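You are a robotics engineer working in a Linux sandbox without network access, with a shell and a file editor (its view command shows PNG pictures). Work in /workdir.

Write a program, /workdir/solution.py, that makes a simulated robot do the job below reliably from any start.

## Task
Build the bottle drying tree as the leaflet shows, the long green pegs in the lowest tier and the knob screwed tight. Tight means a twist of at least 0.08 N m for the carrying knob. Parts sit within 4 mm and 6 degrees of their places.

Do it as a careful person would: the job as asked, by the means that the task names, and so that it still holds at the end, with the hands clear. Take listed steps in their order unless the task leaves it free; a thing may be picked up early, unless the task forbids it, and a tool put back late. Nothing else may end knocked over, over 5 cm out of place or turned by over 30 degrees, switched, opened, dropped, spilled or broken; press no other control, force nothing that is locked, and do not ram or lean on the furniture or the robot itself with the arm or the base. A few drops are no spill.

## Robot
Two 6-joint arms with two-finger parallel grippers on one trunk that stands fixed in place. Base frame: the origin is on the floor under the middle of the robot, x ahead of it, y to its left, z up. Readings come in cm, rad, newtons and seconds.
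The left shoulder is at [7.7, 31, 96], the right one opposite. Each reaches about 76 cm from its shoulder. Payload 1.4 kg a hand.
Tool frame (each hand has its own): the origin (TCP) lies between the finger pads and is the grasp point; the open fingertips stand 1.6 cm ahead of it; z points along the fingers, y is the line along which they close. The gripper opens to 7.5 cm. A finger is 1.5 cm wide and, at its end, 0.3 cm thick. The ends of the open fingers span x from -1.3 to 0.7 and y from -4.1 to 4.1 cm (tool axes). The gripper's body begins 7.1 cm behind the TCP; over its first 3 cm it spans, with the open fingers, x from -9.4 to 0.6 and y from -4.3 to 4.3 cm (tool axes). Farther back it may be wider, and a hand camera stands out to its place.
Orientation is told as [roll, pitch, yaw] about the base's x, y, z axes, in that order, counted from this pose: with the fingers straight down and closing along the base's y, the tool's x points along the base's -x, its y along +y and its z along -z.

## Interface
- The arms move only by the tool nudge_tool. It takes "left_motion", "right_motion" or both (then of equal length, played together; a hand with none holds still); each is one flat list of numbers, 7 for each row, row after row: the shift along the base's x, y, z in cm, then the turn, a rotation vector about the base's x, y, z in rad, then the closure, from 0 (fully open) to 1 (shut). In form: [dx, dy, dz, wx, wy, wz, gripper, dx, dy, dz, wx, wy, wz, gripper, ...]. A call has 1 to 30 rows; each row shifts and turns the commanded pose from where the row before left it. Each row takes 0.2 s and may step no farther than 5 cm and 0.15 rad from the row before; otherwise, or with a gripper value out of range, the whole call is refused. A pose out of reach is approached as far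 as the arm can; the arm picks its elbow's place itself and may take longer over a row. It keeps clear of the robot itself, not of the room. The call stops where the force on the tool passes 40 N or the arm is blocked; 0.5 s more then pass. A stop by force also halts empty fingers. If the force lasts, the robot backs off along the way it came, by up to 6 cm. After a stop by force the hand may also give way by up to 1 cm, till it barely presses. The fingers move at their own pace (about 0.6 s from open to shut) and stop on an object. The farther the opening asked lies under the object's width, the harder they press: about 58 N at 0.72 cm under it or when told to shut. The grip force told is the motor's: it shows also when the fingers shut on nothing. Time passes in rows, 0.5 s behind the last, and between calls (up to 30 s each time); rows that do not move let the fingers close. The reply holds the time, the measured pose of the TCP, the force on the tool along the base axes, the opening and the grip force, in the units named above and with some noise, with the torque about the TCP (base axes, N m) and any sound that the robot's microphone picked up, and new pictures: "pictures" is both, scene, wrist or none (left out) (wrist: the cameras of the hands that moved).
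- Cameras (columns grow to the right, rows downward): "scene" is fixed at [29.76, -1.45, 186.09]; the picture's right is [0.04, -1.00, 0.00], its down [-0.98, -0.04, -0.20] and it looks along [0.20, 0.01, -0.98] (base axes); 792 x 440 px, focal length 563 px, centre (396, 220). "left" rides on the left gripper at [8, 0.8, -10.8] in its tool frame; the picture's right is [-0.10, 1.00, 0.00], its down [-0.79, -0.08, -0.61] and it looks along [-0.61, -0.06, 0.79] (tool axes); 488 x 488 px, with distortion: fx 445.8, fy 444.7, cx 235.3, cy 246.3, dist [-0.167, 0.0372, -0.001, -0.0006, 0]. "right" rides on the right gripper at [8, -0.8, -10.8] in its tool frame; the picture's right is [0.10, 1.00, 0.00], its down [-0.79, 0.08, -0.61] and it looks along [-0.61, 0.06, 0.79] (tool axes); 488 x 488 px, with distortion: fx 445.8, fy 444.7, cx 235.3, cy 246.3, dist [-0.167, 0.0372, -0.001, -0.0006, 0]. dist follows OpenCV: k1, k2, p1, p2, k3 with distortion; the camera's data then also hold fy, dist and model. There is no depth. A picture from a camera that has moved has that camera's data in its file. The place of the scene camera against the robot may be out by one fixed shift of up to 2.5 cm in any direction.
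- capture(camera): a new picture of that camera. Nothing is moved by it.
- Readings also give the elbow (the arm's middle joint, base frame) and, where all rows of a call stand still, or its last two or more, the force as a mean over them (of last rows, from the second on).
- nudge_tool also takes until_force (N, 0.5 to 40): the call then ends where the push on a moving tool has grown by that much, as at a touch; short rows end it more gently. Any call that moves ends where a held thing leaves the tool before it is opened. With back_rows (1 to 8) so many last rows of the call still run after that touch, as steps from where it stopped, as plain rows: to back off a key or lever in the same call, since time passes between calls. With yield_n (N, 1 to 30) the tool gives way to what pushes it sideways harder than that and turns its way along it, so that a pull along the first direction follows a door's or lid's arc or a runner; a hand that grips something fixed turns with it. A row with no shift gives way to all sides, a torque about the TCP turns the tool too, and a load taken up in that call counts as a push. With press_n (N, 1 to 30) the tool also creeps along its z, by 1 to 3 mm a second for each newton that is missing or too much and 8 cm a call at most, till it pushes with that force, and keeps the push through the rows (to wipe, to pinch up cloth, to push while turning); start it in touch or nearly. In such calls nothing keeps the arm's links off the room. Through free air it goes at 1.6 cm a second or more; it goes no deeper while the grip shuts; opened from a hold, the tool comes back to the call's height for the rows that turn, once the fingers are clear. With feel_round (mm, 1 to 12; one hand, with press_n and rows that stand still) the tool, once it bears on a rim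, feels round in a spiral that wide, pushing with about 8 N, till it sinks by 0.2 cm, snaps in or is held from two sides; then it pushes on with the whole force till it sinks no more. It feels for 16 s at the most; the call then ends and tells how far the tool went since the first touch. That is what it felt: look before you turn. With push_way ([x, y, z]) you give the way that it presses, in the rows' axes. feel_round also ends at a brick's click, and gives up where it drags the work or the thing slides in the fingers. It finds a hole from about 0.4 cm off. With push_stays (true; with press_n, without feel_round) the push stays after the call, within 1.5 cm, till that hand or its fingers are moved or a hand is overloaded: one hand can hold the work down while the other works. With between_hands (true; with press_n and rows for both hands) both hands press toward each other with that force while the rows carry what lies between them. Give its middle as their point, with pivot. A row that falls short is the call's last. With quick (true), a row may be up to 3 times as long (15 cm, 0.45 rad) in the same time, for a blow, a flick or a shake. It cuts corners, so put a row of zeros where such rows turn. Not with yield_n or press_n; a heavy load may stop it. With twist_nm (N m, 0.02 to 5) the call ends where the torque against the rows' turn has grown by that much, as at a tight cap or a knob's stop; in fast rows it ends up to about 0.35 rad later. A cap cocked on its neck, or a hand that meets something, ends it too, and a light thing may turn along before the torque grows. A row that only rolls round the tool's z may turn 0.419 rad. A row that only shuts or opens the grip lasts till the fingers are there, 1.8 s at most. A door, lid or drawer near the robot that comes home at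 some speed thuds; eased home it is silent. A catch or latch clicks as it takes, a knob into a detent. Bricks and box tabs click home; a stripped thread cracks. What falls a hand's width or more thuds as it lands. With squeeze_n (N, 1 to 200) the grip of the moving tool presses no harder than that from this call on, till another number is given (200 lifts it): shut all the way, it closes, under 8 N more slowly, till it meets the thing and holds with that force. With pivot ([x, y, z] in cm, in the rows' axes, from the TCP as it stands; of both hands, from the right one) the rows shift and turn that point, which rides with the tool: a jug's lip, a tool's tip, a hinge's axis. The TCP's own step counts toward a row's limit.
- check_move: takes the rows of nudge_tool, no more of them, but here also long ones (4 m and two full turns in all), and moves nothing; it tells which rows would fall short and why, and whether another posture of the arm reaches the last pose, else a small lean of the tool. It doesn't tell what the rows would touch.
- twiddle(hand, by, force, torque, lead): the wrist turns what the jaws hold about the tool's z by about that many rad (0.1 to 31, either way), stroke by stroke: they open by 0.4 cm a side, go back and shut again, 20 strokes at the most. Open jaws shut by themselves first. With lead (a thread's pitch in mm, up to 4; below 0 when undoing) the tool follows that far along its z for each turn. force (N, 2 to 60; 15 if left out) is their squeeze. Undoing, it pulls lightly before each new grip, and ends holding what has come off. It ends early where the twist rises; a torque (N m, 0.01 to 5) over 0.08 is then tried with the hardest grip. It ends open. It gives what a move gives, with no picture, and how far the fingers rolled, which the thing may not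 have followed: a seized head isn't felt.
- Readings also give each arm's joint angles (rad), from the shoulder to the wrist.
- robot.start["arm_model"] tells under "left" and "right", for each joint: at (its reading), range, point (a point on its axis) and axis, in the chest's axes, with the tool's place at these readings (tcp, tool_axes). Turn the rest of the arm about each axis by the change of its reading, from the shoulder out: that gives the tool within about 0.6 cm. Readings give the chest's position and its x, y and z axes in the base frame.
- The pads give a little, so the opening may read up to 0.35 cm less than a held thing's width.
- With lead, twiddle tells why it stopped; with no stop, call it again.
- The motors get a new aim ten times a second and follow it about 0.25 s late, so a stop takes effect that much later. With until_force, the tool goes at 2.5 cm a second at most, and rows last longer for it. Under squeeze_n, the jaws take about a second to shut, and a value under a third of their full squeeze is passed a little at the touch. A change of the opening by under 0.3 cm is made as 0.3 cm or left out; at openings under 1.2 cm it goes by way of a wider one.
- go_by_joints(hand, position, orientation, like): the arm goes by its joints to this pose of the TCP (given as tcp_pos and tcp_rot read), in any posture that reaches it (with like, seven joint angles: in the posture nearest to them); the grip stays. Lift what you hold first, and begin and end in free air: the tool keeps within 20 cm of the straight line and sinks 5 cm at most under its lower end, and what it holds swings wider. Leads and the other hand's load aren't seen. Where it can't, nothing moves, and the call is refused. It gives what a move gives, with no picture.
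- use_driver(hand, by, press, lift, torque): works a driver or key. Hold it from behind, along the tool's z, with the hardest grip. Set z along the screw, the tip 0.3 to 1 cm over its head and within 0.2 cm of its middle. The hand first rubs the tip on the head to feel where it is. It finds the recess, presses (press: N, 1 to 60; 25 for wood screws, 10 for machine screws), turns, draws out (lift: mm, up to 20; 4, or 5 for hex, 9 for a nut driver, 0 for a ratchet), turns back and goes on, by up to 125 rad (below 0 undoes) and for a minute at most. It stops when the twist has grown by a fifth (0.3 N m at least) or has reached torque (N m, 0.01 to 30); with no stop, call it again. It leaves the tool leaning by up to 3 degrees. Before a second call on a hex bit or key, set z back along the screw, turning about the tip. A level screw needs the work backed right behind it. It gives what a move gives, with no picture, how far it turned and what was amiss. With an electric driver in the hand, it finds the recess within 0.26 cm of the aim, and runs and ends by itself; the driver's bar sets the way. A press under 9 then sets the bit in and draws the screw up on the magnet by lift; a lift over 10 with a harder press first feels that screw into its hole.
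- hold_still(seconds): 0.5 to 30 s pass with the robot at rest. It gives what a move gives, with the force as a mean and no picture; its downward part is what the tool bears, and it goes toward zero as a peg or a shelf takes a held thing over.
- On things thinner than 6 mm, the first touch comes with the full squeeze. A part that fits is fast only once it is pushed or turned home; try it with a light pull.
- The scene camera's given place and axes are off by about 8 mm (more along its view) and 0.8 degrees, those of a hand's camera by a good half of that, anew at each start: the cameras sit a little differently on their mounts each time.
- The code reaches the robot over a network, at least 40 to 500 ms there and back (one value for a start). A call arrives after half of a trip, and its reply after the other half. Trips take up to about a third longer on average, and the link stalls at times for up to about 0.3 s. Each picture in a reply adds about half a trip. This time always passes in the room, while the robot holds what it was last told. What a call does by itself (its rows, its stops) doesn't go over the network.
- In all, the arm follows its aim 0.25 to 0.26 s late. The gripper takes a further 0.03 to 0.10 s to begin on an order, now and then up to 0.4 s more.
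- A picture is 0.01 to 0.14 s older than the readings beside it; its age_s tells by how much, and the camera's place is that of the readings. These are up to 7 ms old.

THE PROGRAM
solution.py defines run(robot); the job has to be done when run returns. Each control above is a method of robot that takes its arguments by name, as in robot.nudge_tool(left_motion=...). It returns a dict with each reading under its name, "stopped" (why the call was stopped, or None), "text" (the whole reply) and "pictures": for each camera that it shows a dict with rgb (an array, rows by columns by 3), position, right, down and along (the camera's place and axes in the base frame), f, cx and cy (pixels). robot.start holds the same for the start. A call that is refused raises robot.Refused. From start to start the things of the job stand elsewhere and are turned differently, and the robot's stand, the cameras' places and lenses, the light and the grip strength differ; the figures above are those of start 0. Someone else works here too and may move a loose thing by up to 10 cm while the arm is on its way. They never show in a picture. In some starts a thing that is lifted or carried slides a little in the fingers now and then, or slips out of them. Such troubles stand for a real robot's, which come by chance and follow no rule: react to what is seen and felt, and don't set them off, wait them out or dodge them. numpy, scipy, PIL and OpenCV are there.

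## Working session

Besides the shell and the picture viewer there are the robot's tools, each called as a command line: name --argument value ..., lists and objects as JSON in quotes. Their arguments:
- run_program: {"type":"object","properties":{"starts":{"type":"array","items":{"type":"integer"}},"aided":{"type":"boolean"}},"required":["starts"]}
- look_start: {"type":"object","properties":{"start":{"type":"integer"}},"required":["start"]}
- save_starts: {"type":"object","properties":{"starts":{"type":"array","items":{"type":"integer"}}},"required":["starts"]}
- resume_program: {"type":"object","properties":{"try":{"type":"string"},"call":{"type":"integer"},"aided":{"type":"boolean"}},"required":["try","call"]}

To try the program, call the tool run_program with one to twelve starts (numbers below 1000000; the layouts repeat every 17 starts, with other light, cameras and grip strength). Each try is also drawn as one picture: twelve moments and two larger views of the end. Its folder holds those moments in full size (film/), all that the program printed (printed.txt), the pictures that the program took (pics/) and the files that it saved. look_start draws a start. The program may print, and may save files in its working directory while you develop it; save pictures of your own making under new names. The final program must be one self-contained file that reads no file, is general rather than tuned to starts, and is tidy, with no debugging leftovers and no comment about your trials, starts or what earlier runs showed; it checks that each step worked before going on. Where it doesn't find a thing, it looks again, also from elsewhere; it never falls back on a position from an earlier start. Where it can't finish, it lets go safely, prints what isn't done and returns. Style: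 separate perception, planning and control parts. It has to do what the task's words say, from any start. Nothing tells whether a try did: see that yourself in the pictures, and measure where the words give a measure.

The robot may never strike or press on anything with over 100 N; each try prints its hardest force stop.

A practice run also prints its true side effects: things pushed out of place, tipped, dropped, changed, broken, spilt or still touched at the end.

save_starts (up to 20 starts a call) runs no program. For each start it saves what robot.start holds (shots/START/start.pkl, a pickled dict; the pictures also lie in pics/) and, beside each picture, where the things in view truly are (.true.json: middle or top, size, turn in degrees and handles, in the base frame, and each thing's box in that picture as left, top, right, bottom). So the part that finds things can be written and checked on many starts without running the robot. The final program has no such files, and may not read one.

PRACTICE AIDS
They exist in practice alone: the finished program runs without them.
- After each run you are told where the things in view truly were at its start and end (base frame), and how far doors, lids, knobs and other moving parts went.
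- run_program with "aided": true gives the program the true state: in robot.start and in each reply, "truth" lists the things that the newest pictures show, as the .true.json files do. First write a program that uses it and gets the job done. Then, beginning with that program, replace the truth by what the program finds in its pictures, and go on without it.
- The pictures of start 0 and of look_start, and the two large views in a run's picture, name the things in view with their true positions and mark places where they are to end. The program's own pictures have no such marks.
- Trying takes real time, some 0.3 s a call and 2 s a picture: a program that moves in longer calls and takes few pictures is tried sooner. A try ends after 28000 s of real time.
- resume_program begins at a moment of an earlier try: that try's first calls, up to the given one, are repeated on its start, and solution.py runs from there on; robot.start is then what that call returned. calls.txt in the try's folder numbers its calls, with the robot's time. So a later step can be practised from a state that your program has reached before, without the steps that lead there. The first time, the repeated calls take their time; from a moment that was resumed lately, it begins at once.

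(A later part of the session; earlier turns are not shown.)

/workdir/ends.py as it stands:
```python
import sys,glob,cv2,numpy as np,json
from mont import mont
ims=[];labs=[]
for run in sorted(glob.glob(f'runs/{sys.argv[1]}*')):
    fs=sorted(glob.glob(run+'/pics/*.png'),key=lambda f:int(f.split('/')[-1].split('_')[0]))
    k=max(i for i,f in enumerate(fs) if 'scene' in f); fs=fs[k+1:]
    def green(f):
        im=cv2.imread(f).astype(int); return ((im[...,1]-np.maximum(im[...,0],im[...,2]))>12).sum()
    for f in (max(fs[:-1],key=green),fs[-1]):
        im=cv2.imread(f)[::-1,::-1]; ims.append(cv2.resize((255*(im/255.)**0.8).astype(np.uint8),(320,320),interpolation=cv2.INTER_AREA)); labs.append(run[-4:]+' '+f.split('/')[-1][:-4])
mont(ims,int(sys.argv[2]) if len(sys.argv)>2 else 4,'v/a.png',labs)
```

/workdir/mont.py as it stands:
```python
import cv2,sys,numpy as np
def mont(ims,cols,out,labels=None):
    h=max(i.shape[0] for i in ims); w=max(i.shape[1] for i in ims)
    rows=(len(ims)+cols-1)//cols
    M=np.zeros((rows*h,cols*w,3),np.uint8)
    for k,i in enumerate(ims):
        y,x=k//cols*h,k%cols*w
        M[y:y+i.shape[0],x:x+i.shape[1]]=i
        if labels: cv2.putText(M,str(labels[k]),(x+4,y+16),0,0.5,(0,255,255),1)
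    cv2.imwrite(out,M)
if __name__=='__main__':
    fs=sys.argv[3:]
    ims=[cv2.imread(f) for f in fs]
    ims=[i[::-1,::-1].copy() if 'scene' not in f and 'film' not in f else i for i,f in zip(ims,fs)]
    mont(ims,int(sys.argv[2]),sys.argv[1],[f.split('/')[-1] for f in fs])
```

```bash
cd /workdir && ls && cmp solution.py old/clean1.py && echo same && cat t48.py && cat t37.py && python3 ends.py 033_
```

```text
__pycache__
build.py
cal.pkl
dev.py
dry
dry.py
ed.py
ends.py
handviews.pkl
hooks.py
kin.py
layouts.pkl
mont.py
old
ov.py
pics
rewrap.py
runs
shots
solution.py
src
start0
summ.py
t0.py
t1.py
t10.py
t11.py
t12.py
t13.py
t14.py
t15.py
t16.py
t17.py
t2.py
t20.py
t21.py
t22.py
t23.py
t24.py
t3.py
t30.py
t31.py
t32.py
t33.py
t34.py
t35.py
t36.py
t37.py
t38.py
t39.py
t4.py
t40.py
t41.py
t42.py
t43.py
t44.py
t45.py
t46.py
t47.py
t48.py
t5.py
t6.py
t7.py
t8.py
t9.py
v
vis.py
where.py
x1.py
x2.py
x3.py
x4.py
x5.py
x6.py
x7.py
x8.py
same
from t37 import *
import os,time
cs=sorted(int(f[:-4]) for f in os.listdir('runs/034_start1011/ck'))
for c in cs[::-1]:
    job=load('034_start1011',c)
    if job.plan.wanted() and job.plan.wanted()[0]=='tier': break
w=job.world; tier=[p for p in w.of_kind('tier') if p not in w.tree()][0]; print(c,tier.pose()[:3,3],w.arms['left'].chain.root,w.arms['left'].errors[21:24])
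off=tier.pose()[:2,3]-[73.7,31.8]
for x in (76,78,80,81,82,82.4,83,84,85,86):
  for yaw in (0.0,0.78):
    tier.local=upright(x+off[0],33+off[1],0,yaw); out=[]
    for sb in (0,3):
        job.plan.setbacks=sb; P=job.plan.picks([tier],True); g=job.plan.fetching(P)
        out.append(([(k.arm.side[0],k.grips.width,int(np.isfinite(k.costs).sum())) for k in P], g and (round(g.cost,1),g.grips.width,round(np.degrees(np.arccos(-g.tool[2,2]))))))
    print(x,yaw,out)
import build,sys,glob
exec(build.source('z')); exec(open('hooks.py').read().split('_measure =')[0])
def _log(*a): pass
def _name(p): return f"{p.kind.replace(' ','_')}{p.world.kit.index(p)}"
exec('def restore'+open('hooks.py').read().split('def restore')[1].split('_shortfalls')[0])
def load(run,c): return restore(glob.glob(f'runs/{run}*')[0]+f'/ck/{c}.pkl')
if __name__=='__main__':
    job=load('025_start202',678); w=job.world; p=w.strays()[0]
    print(p.pose(),p.middle()); r=[r for r in w.of_kind('rack') if r.middle()[1]<0][0]; print(inv(r.pose())@p.pose())
    P=job.plan.picks([p],True); print([(k.arm.side,np.isfinite(k.costs).sum(),k.costs.min()) for k in P])Traceback (most recent call last):
  File "/workdir/ends.py", line 9, in <module>
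    for f in (max(fs[:-1],key=green),fs[-1]):
              ~~~^^^^^^^^^^^^^^^^^^^
ValueError: max() iterable argument is empty
```

```bash
cd /workdir && cat src/g_planning.py
```

```text
# =============================================================================
# Planning 1: clearance, routes and viewpoints
# =============================================================================

PARKED = np.array([-0.7, 0.0, 1.5, 1.3, QUARTER, 0.0])
LADEN = np.array([-0.4, 0.3, 1.2, 1.3, QUARTER, 0.0])
ROUTE_MARGIN, ARMS_APART = 2.5, 3.0
JOINT_REACH = np.array([60.0, 65.0, 45.0, 28.0, 20.0, 15.0])


class Room:
    """The free room of one arm, with the fingers open so far and with what they hold."""

    def __init__(self, world, arm, opening, without=(), loaded=True):
        self.arm, load = arm, world.held_by(arm)
        other = next(each for each in world.arms.values() if each is not arm)
        self.obstacles = world.solids([load, *without]) + world.furniture() + other.solids().grown(ARMS_APART)
        finger = FINGER_BALLS + [0.0, opening / 2, 0.0, 0.0]
        self.balls = dict(LINK_BALLS)
        self.balls[5] = np.vstack([finger, finger * [1, -1, 1, 1], PALM_BALLS,
                                   [*carry(arm.camera.local, -1.4 * EZ), 1.8]])
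        if load is not None and loaded:
            self.balls[5] = np.r_[self.balls[5], load.shape.solids.moved(load.local).balls()]
        self.radii = np.concatenate([balls[:, 3] for balls in self.balls.values()])

    def slack(self, postures):
        """How far the postures stay from the ends of the joints' ranges and from a straight elbow or wrist."""
        chain, offset = self.arm.chain, self.arm.errors[Arm.OFFSET]
        low = np.maximum(chain.low + np.maximum(offset, 0) + 0.05, [-1.3, -0.9, 0.52, -9.0, 0.3, -9.0])
        high = np.minimum(chain.high + np.minimum(offset, 0) - 0.05, [1.6, 9.0, 2.75, 9.0, np.pi - 0.3, 9.0])
        return np.minimum(postures - low, high - postures).min(-1)

    def clearance(self, postures):
        links = self.arm.base() @ np.array(self.arm.chain.links(postures))
        centres = np.concatenate([self.balls[k][:, :3] @ links[k, :, :3, :3].swapaxes(1, 2) + links[k, :, None, :3, 3]
                                  for k in self.balls], 1)
        hand, below_elbow = len(self.balls[5]), slice(len(self.balls[1]), None)
        upper = (centres[:, -hand:] - links[1, :, None, :3, 3]) @ links[1, :, :3, :3]
        upper[..., 2] -= np.clip(upper[..., 2], -8.0, UPPER_ARM)
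        own = np.linalg.norm(upper, axis=2) - self.radii[-hand:] - 5.0
        body = ROBOT_BODY.clearance(centres[:, below_elbow], self.radii[below_elbow])
        return np.hstack([self.obstacles.clearance(centres, self.radii), own, body]).min(1)

    def costs(self, tools, least):
        """For runs of tool poses (n x k x 4 x 4): how awkward each run is; infinite where it can't be made."""
        postures = self.arm.solve(tools)
        slack, last = self.slack(postures).min(1), postures[:, -1]
        gaps = np.where(slack > 0, np.inf, -np.inf)
        for stage in (postures[:, -1:], postures[:, :-1]):
            fine = gaps > least
            if stage[fine].size:
                clearances = self.clearance(stage[fine].reshape(-1, 6)).reshape(fine.sum(), -1)
                gaps[fine] = np.minimum(gaps[fine], clearances.min(1))
        ease = 0.5 * (last[:, 4] - QUARTER) ** 2 + 0.15 * last[:, 5] ** 2 + 4.0 * np.maximum(last[:, 0] - 0.85, 0)
        tightness = 1.5 * np.exp(-np.maximum(slack, 0) / 0.12) + 2.0 * np.exp(-np.maximum(gaps - least, 0) / 0.6)
        return np.where(gaps > least, ease + tightness, np.inf)

    def route(self, goal):
        """Postures that lead from where the arm is to the goal, straight in the joints from each to the next; or None.
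        The margin grows with the distance from both ends, and is made smaller where no way has it."""
        ends, random = np.array([self.arm.posture(), goal]), np.random.default_rng(1)
        end_gaps = self.clearance(ends)

        def free(care, a, b):
            between = np.linspace(a, b, int(np.abs(b - a) @ JOINT_REACH / 1.5) + 2)
            return (self.clearance(between) > needed(care, between)).all()

        def needed(care, postures):
            away = np.linalg.norm((postures[:, None] - ends) * JOINT_REACH, axis=2)
            return np.minimum((end_gaps - 0.3 + 0.15 * care * away).min(1), care * ROUTE_MARGIN)

        if free(1.0, *ends):
            return [goal]
        lifted = self.arm.solve(np.array([shift(EZ * up) @ tool @ shift(-EZ * back) for tool in self.arm.tool(ends)
                                          for up in (0.0, 4.0, 9.0, 16.0, 26.0) for back in (0.0, 4.0, 9.0, 16.0)
                                          if up + back]))
        for count, width, care in ((120, 1.0, 1.0), (400, 1.7, 1.0), (200, 0.6, 0.4), (200, 1.0, 0.1)):
            scatter = random.normal(size=(count, 6)) * [0.25, 0.3, 0.3, 0.3, 0.3, 0.4] - [0.0, 0.2, 0.0, 0.0, 0.0, 0.0]
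            drawn = np.linspace(*ends, count) + width * scatter
            nodes = np.r_[lifted, drawn, [PARKED]]
            nodes = nodes[self.slack(nodes) > 0]
            nodes = nodes[self.clearance(nodes) > needed(care, nodes)]
            path = shortest_way(np.r_[ends, nodes], functools.partial(free, care))
            if path is not None:
                return list(path)
        return None


def shortest_way(nodes, free):
    """The postures after the first on the shortest way to the second; legs are checked only when they are needed."""
    lengths = np.linalg.norm((nodes[:, None] - nodes) * JOINT_REACH, axis=2)
    lengths, checked = 8.0 + lengths + lengths ** 2 / 200, set()
    for _ in range(len(nodes) * 3):
        before = dijkstra(lengths, indices=1, return_predecessors=True)[1]
        path = [0]
        while path[-1] > 1 or len(path) == 1:
            path.append(before[path[-1]])
        if path[-1] != 1:
            break
        for a, b in zip(path, path[1:]):
            if (a, b) not in checked and not free(nodes[a], nodes[b]):
                lengths[a, b] = lengths[b, a] = np.inf
                break
            checked.add((a, b))
        else:
            return nodes[path[1:]]
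    return None


def viewpoints(world, arm, marks, distances, elevations, rolls=(0.0, -0.5, 0.5, -1.0, 1.0)):
    """Postures from which the hand's camera has the marks clear of the fingers, their costs, and the eyes' offsets."""
    mount = arm.camera.local
    ray = mount[:3, :3] @ unit([0.0, -0.27, 1.0])
    azimuth, elevation = (grid.ravel() for grid in np.meshgrid(np.arange(24) * np.pi / 12, np.radians(elevations)))
    way, roll, distance = (grid.ravel() for grid in np.meshgrid(np.arange(len(azimuth)), rolls, distances))
    sights = turns(2, azimuth) @ turns(1, elevation - QUARTER)
    rotations = sights[way] @ turns(2, roll) @ FINGERS_DOWN @ aligning(ray, EZ)
    eyes = sights[way, :, 2] * distance[:, None]
    tools = poses(rotations, marks.mean(0) + eyes - rotations @ mount[:3, 3])
    costs = Room(world, arm, arm.opening).costs(tools[:, None], ROUTE_MARGIN + 0.5)
    fine = np.isfinite(costs)
    blockers = sum((each.solids() for each in world.arms.values() if each is not arm), world.solids())
    for k in np.unique(way[fine]):
        out = sights[k, :, 2]
        costs[way == k] += 4 * blockers.hide(marks + 1.2 * out, marks.mean(0) + min(distances) * out).mean()
    return arm.solve(tools[fine]), costs[fine], eyes[fine]


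def watching_post(world, arm, marks, other_eye):
    """A posture from which the hand's camera sees the marks well, across the other eye's line of sight; or None."""
    postures, costs, eyes = viewpoints(world, arm, marks, (23.0, 28.0, 34.0, 42.0), (10, 20, 30, 40, 50, 65),
                                       (0.0, -0.6, 0.6, -1.2, 1.2))
    costs = costs + 0.06 * np.linalg.norm(eyes, axis=1) + 0.1 * np.abs(postures - arm.posture()).sum(1)
    costs += 1.5 * (unit(eyes) @ unit(other_eye - marks.mean(0))) ** 2
    return postures[costs.argmin()] if len(postures) else None
```

```bash
cd /workdir && cat src/g_planning2.py
```

```text
# =============================================================================
# Planning 2: grasps, and what to do next
# =============================================================================

TURN_COUNT, STAND_OFF, HOVER, LIFT, EASY = 36, 8.0, 3.0, 4.0, 1.3
WORKPLACE, LONGEST_STROKE = np.array([49.0, 0.0]), np.radians(75)


class Grips:
    """The ways to grip a round stretch of a part: tool poses (slant x turn) in the part's frame, and their costs.

    `slants` holds the slants in degrees for each distance of the grip from the TCP toward the fingertips. A part
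    whose ends are alike may be taken `flipped`; with a `dip` the fingertips may go down onto what it lies on."""

    def __init__(self, handle, width, opening, best_slant, slants, flipped=np.eye(4), dip=0.0):
        self.handle, self.width, self.opening, self.flipped, self.dip = handle, width, opening, flipped, dip
        self.central = not handle[:2, 3].any()
        backs, slants = np.array([(back, np.radians(slant)) for back in slants for slant in slants[back]]).T
        rows = poses(turns(1, -slants) @ FINGERS_DOWN, np.zeros(3)) @ poses(np.eye(3), -backs[:, None] * EZ)
        self.tools = handle @ spins(2 * np.pi, TURN_COUNT) @ rows[:, None]
        self.costs = (2.0 * (slants - np.radians(best_slant)) ** 2 + 1.5 * backs)[:, None]


Pick = collections.namedtuple("Pick", "arm part grips costs")
Grasp = collections.namedtuple("Grasp", "cost arm part grips tool")
Fitting = collections.namedtuple("Fitting", "symmetry depth grips other_grips")


def tier_fitting():
    column = shift(EZ * 6.4), 2 * COLUMN_RADIUS, 6.0, 30
    sockets = [Grips(mouth @ shift(-EZ * 0.6), 2 * SOCKET_OUTER, 3.6, 0, {0.0: range(-110, 111, 10)})
               for mouth in MOUTHS]
    return Fitting(4, PLUG_HEIGHT, Grips(*column, {0.0: range(15, 76, 5), 0.9: range(55, 77, 3)}),
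                   [Grips(*column, {0.0: range(-110, 131, 5), 0.9: range(55, 120, 3)}), *sockets])


def knob_fitting():
    head = shift(EZ * 2.5), 2 * KNOB_RADIUS, 6.3, 35
    return Fitting(TURN_COUNT, STUD_HEIGHT, Grips(*head, {0.0: range(15, 66, 5), 0.9: range(48, 63, 2)}),
                   [Grips(*head, {0.0: range(-175, 181, 5), 0.9: range(48, 181, 4)}, dip=0.35),
                    Grips(shift(EZ * 0.25), 2 * KNOB_STEM_RADIUS, 4.4, -150, {0.9: range(-180, -124, 5)})])


def peg_fitting(length):
    across = [*range(-100, -49, 10), *range(50, 101, 10)]
    slants = {0.0: range(-100, 101, 10), 0.85: across, 1.1: across, 1.35: across}
    ends = np.eye(4), pose(rot(EX * np.pi), EZ * length)
    return Fitting(TURN_COUNT, SOCKET_DEPTH,
                   Grips(shift(EZ * (length - 2.0)), 2 * PEG_RADIUS, 2.8, 8, {0.0: range(-5, 41, 5)}),
                   [Grips(shift(EZ * height), 2 * PEG_RADIUS, 2.3, 20, slants, flipped, 0.45)
                    for height in (length - 2.5, length / 2) for flipped in ends])


FITTINGS = {"tier": tier_fitting(), "top tier": tier_fitting(), "knob": knob_fitting(),
            **{kind: peg_fitting(length) for kind, length in PEG_LENGTHS.items()}}
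TURNING_GRIPS = Grips(shift(EZ * 6.5), 2 * COLUMN_RADIUS, 5.4, 30, {0.0: range(15, 76, 5)})
SCREWING_GRIPS = Grips(shift(EZ * 2.5), 2 * KNOB_RADIUS, 5.9, 50, {0.0: range(30, 76, 5)})


def runs_to(tools, lift):
    """For each tool pose: the way back along its fingers, the way along the lift, and itself."""
    tools = tools.reshape(-1, 4, 4)
    return np.stack([tools @ shift(-EZ * STAND_OFF * share) for share in (1.0, 0.5)]
                    + [shift(lift * share) @ tools for share in (1.0, 0.5) if np.any(lift)] + [tools], 1)


def arc(pivot, tools, angle, shares, drift):
    """Where tool poses get to (n x shares x 4 x 4) as they turn about the upright through the pivot, which drifts."""
    return np.stack([shift(pivot + share * drift) @ spin(EZ * angle * share) @ shift(-pivot) @ tools.reshape(-1, 4, 4)
                     for share in shares], 1)


def cheapest(options):
    possible = [option for option in options if option and np.isfinite(option[0])]
    return min(possible, key=lambda option: option[0], default=None)


class Planner:
    """Chooses parts, grasps and places. After setbacks it chooses more loosely, so as not to try the same again."""

    def __init__(self, world):
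        self.world, self.setbacks, self.random = world, 0, np.random.default_rng(2)

    def wanted(self):
        """What the leaflet asks for next: the kind of part, what it goes on, and its seats there. None at the end."""
        world, tiers = self.world, self.world.tiers()
        for level, tier in enumerate(tiers):
            if world.free_seats(tier):
                return "white" if level else "green", tier, world.free_seats(tier)
        if not tiers:
            return STACK[0], world.dish, [DISH_SEAT]
        if any(part.kind == "knob" for part in world.tree()):
            return None
        return STACK[len(tiers)], tiers[-1], [TIER_SEAT]

    # ----- grasps -----

    def _costs(self, arm, grips, frame, without, lift, least=0.25, slants=slice(None)):
        """For each grasp, the cost of having it on a part at the frame, with the ways in and out."""
        room = Room(self.world, arm, grips.opening, without, loaded=False)
        costs = np.full(grips.tools.shape[:2], np.inf)
        costs[slants] = room.costs(runs_to(frame @ grips.tools[slants], lift), least).reshape(-1, TURN_COUNT)
        return costs

    def _grasp(self, arm, part, grips, costs):
        whim = self.setbacks * (0.3 * self.random.random(costs.shape) + 0.7 * self.random.random())
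        costs = costs + grips.costs + whim
        best = np.unravel_index(costs.argmin(), costs.shape)
        return Grasp(costs[best], arm, part, grips, grips.flipped @ grips.tools[best])

    def picks(self, parts, anyhow=False):
        """How the arms can take the parts: by the usual grips, or anyhow."""
        least = 0.25 - 0.1 * self.setbacks * anyhow
        picks = [Pick(arm, part, grips, self._costs(arm, grips, shift(grips.dip * EZ) @ part.pose() @ grips.flipped,
                                                    [part], LIFT * part.way_out(), least))
                 for arm in self.world.arms.values() for part in parts
                 for grips in (FITTINGS[part.kind].other_grips if anyhow else [FITTINGS[part.kind].grips])]
        return [pick for pick in picks if np.isfinite(pick.costs).any()]

    def transfer(self, picks, base, seats):
        """The grasp that most easily gets a part into one of the seats, or None."""
        groups, grasps = collections.defaultdict(list), []
        for pick in picks:
            groups[pick.arm, pick.grips] += [pick] if pick.grips.central else []
        for (arm, grips), group in groups.items():
            for seat in seats if group else ():
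                symmetry, depth = FITTINGS[group[0].part.kind][:2]
                frame, slants = base.pose() @ seat, np.isfinite([pick.costs for pick in group]).any((0, 2))
                costs = self._costs(arm, grips, frame, [], frame[:3, 2] * (depth + HOVER), slants=slants)
                costs = np.min([np.roll(costs, roll, 1) for roll in range(0, TURN_COUNT, TURN_COUNT // symmetry)], 0)
                grasps += [self._grasp(arm, pick.part, grips, pick.costs + costs - 0.05 * len(group)) for pick in group]
        return cheapest(grasps)

    def seating(self, part, grips, base, seats):
        """Of the seats, and the turns in which the held part fits them, the easiest; None if none can be reached."""
        symmetry, depth = FITTINGS[part.kind][:2]
        room, options = Room(self.world, part.parent, grips.opening, loaded=False), []
        for seat in seats:
            ways = seat @ spins(2 * np.pi, symmetry)
            lift = (base.pose() @ seat)[:3, 2] * (depth + HOVER)
            costs = room.costs(runs_to(base.pose() @ ways @ inv(part.local), lift), 0.0)
            options.append((costs.min(), ways[costs.argmin()]))
        return cheapest(options) and cheapest(options)[1]

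    # ----- bringing things within easy reach -----

    @staticmethod
    def _stances(part, held, lying):
        """Poses in which to let go of a held part, and their costs: upright or leaning so little that it rights itself,
        or lying, best flat and with its foot toward the robot."""
        if lying:
            rest, count = 116 if "tier" in part.kind else 90, min(FITTINGS[part.kind].symmetry, 12)
            ways = [(yaw, raised) for yaw in np.radians(range(0, 360, 24)) for raised in (0, 25, 50)]
            stances = np.vstack([spin(EZ * yaw) @ tipped(part.kind, rest - raised) @ spins(2 * np.pi, count)
                                 for yaw, raised in ways])
            return stances, np.repeat([2 * (1 - np.cos(yaw)) + 0.3 * raised for yaw, raised in ways], count)
        leans, steeper = np.radians([0.0, 8.0, 15.0]), unit(cross(held[2, :3], -EZ))
        stances = spins(2 * np.pi, 24)[:, None] @ np.array([part.shape.resting(rot(steeper * lean)) for lean in leans])
        return stances.reshape(-1, 4, 4), np.tile(12 * leans, 24)

    def spot(self, arm, part, held, grips, lying):
        """A free place at which the arm can put a part down and take it again: (cost, pose), or None."""
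        world, (low, high), table = self.world, self.world.area, self.world.table.pose()
        places = np.array([(x, y, 0.0) for x in np.arange(low[0], high[0] + 1, 2.5)
                           for y in np.arange(low[1] - 6, high[1] + 7, 2.5)])
        size = np.linalg.norm(part.shape.points - part.shape.core.mean(0), axis=1).max()
        gaps = world.solids([part]).clearance(carry(table, places) + 2 * EZ, size, 6.0)
        away = np.linalg.norm((places - arm.chain.root)[:, :2], axis=1)
        haul = np.linalg.norm((places - part.pose()[:3, 3])[:, :2], axis=1)
        costs = (0.1 * (away - (36.0 if lying else 52.0))) ** 2 - 0.2 * gaps + 0.02 * haul
        costs += self.setbacks * self.random.random(len(costs))
        fine = (gaps > 2.0) & (np.linalg.norm(places[:, :2] - WORKPLACE, axis=1) > DISH_RADIUS + 8.0)
        room, (stances, extra) = Room(world, arm, grips.opening, [part], loaded=False), self._stances(part, held, lying)
        options, next_grips = [], FITTINGS[part.kind].other_grips[0] if lying else FITTINGS[part.kind].grips
        for index in sorted(np.flatnonzero(fine), key=costs.__getitem__)[:30]:
            frames = table @ shift(places[index]) @ stances
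            awkward = room.costs(runs_to(shift(2 * grips.dip * EZ) @ frames @ inv(held), LIFT * EZ), 0.0) + extra
            if np.isfinite(awkward.min()):
                frame = frames[awkward.argmin()]
                rest = frame if lying else table @ righted(inv(table) @ frame)
                again = (self._costs(arm, next_grips, rest, [part], LIFT * EZ) + next_grips.costs).min()
                options.append((costs[index] + 0.5 * awkward.min() + (min(again, 10.0) if lying else again), frame))
                if len(options) > 5:
                    break
        return cheapest(options)

    def fetching(self, picks):
        """The grasp with which a part is best stood in a handier place, or laid there if it can't stay astray."""
        grasps = [self._grasp(arm, part, grips, np.where(np.arange(len(costs))[:, None] == slant, costs, np.inf))
                  for arm, part, grips, costs in picks for slant in np.flatnonzero(np.isfinite(costs).any(1))]
        wanted = self.wanted()
        pressing = [part for part in self.world.strays()
                    if part.parent is self.world.dish or (wanted and wanted[0] == part.kind)]
        to_stand = [grasp for grasp in grasps if grasp.part.kind not in PEG_LENGTHS and grasp.tool[2, 2] < 0.1]
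        to_lay = [grasp for grasp in grasps if grasp.part in pressing]
        for lying, suited in ((False, to_stand), (True, to_lay)):
            for grasp in sorted(suited, key=lambda grasp: grasp.cost)[:24]:
                if self.spot(grasp.arm, grasp.part, inv(grasp.tool), grasp.grips, lying):
                    return grasp
        return None

    def salvage(self):
        """The grasp with which a stray part is best taken to the tree, a rack or a free place; or None."""
        world, wanted, picks = self.world, self.wanted(), self.picks(self.world.strays(), anyhow=True)
        pegs = [pick for pick in picks if pick.part.kind in PEG_LENGTHS]
        grasps = [self.transfer(pegs, rack, world.free_seats(rack)) for rack in world.of_kind("rack")]
        grasps.append(wanted and self.transfer([pick for pick in picks if pick.part.kind == wanted[0]], *wanted[1:]))
        return cheapest(grasps) or self.fetching(picks)

    # ----- moving the tree -----

    def way_home(self):
        """The free, straight shift that brings the tree nearest to where both arms work well."""
        dish = self.world.dish
        here = dish.pose()[:3, 3]
        others = self.world.solids([part for part in self.world.parts if part.rests_on(dish)])
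        goals = [(*(WORKPLACE + [x, y]), here[2]) for x in np.arange(0.0, 16.0) for y in np.arange(-9.0, 10.0)]
        goals = np.array(goals + [here])
        rim = DISH_RADIUS * spins(2 * np.pi, 48)[:, :3, 0] + DISH_RIM * EZ
        gaps = others.clearance(np.linspace(here, goals, 9)[:, :, None] + rim, np.zeros(1)).min(2)
        on_table = goals[:, 0] > min(self.world.area[0][0] + 2.0, here[0] - 0.1)
        fine = on_table & (gaps >= min(gaps[0, 0], 2.5) - 0.1).all(0)
        costs = np.linalg.norm(goals[:, :2] - WORKPLACE, axis=1) + 0.3 * np.linalg.norm(goals - here, axis=1)
        return goals[np.where(fine, costs, np.inf).argmin()] - here

    def turn_for(self, choose, present):
        """The turn of the tree after which `choose` gives the easiest grasp; 0 if none clearly beats the present."""
        dish, options = self.world.dish, [present and (present.cost - 1.0, 0.0), (1e3, 0.0)]
        for angle in np.radians([30, -30, 45, -45, 60, -60, 90, -90, 120, -120, 150, -150, 180]):
            with dish.supposed(dish.local @ spin(EZ * angle)):
                then = choose()
            options.append(then and (then.cost + 0.3 * abs(angle), angle))
            if abs(angle) > 0.7 and cheapest(options)[0] < 0.3 * abs(angle) + 0.5:
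                break
        return cheapest(options)[1]

    def turning(self, angle, drift):
        """The grasp on the uppermost tier that serves best to turn and shift the tree so, or None."""
        world, dish, tier, grips = self.world, self.world.dish, self.world.tiers()[-1], TURNING_GRIPS
        frame, tree, grasps = tier.pose(), [part for part in world.parts if part.rests_on(dish)], []
        for arm in world.arms.values():
            costs = self._costs(arm, grips, frame, [tier], np.zeros(3))
            with dish.supposed(shift(drift) @ dish.local @ spin(EZ * angle)):
                costs += self._costs(arm, grips, tier.pose(), [tier], np.zeros(3))
            fine = np.isfinite(costs)
            if fine.any():
                runs = arc(frame[:3, 3], frame @ grips.tools[fine], angle, np.linspace(0, 1, 13)[1:-1], drift)
                costs[fine] += Room(world, arm, grips.width, tree).costs(runs, 0.8)
            grasps.append(self._grasp(arm, tier, grips, costs))
        return cheapest(grasps)

    # ----- screwing -----

    def free_turn(self, arm, pivot, tool, without):
        """How far the tool can turn clockwise about the upright through the pivot."""
        angles = np.arange(1, 22) * np.radians(5)
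        room = Room(self.world, arm, SCREWING_GRIPS.opening, without, loaded=False)
        fine = room.costs(runs_to(arc(pivot, tool, -1.0, angles, np.zeros(3)), np.zeros(3)), 0.25) < 1.5 * EASY
        return np.r_[0.0, angles][np.cumprod(fine).sum()]

    def stroke(self, knob):
        """The grasp that has the knob in view and turns it well, however the pegs stand, and how far; or None."""
        world, grips, frame, options = self.world, SCREWING_GRIPS, knob.pose(), []
        marks, blockers = carry(frame, knob.shape.points[::7] + 0.2 * EZ), world.solids([knob])
        for arm in world.arms.values():
            costs = np.zeros(grips.tools.shape[:2])
            for angle in np.arange(4) * QUARTER / 4:
                with world.dish.supposed(world.dish.local @ spin(EZ * angle)):
                    costs = np.maximum(costs, self._costs(arm, grips, frame, [knob], np.zeros(3)))
            span = int(LONGEST_STROKE * TURN_COUNT / (2 * np.pi)) + 2
            ring = np.array([np.roll(costs, steps, 1) for steps in range(span)])
            ring = np.where(np.cumprod(ring < 1.5 * EASY, 0), ring, 4.0)
            costs = np.where(ring[3] < 4.0, ring.mean(0), np.inf)
            fine = np.isfinite(costs)
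            eyes = (frame @ grips.tools[fine] @ arm.camera.local)[:, :3, 3]
            costs[fine] += [3.0 * blockers.hide(marks, eye).mean() for eye in eyes]
            options.append(self._grasp(arm, knob, grips, costs))
        grasp = cheapest(options)
        if grasp is None:
            return None
        return grasp, min(self.free_turn(grasp.arm, frame[:3, 3], frame @ grasp.tool, [knob]) - 0.05, LONGEST_STROKE)
```

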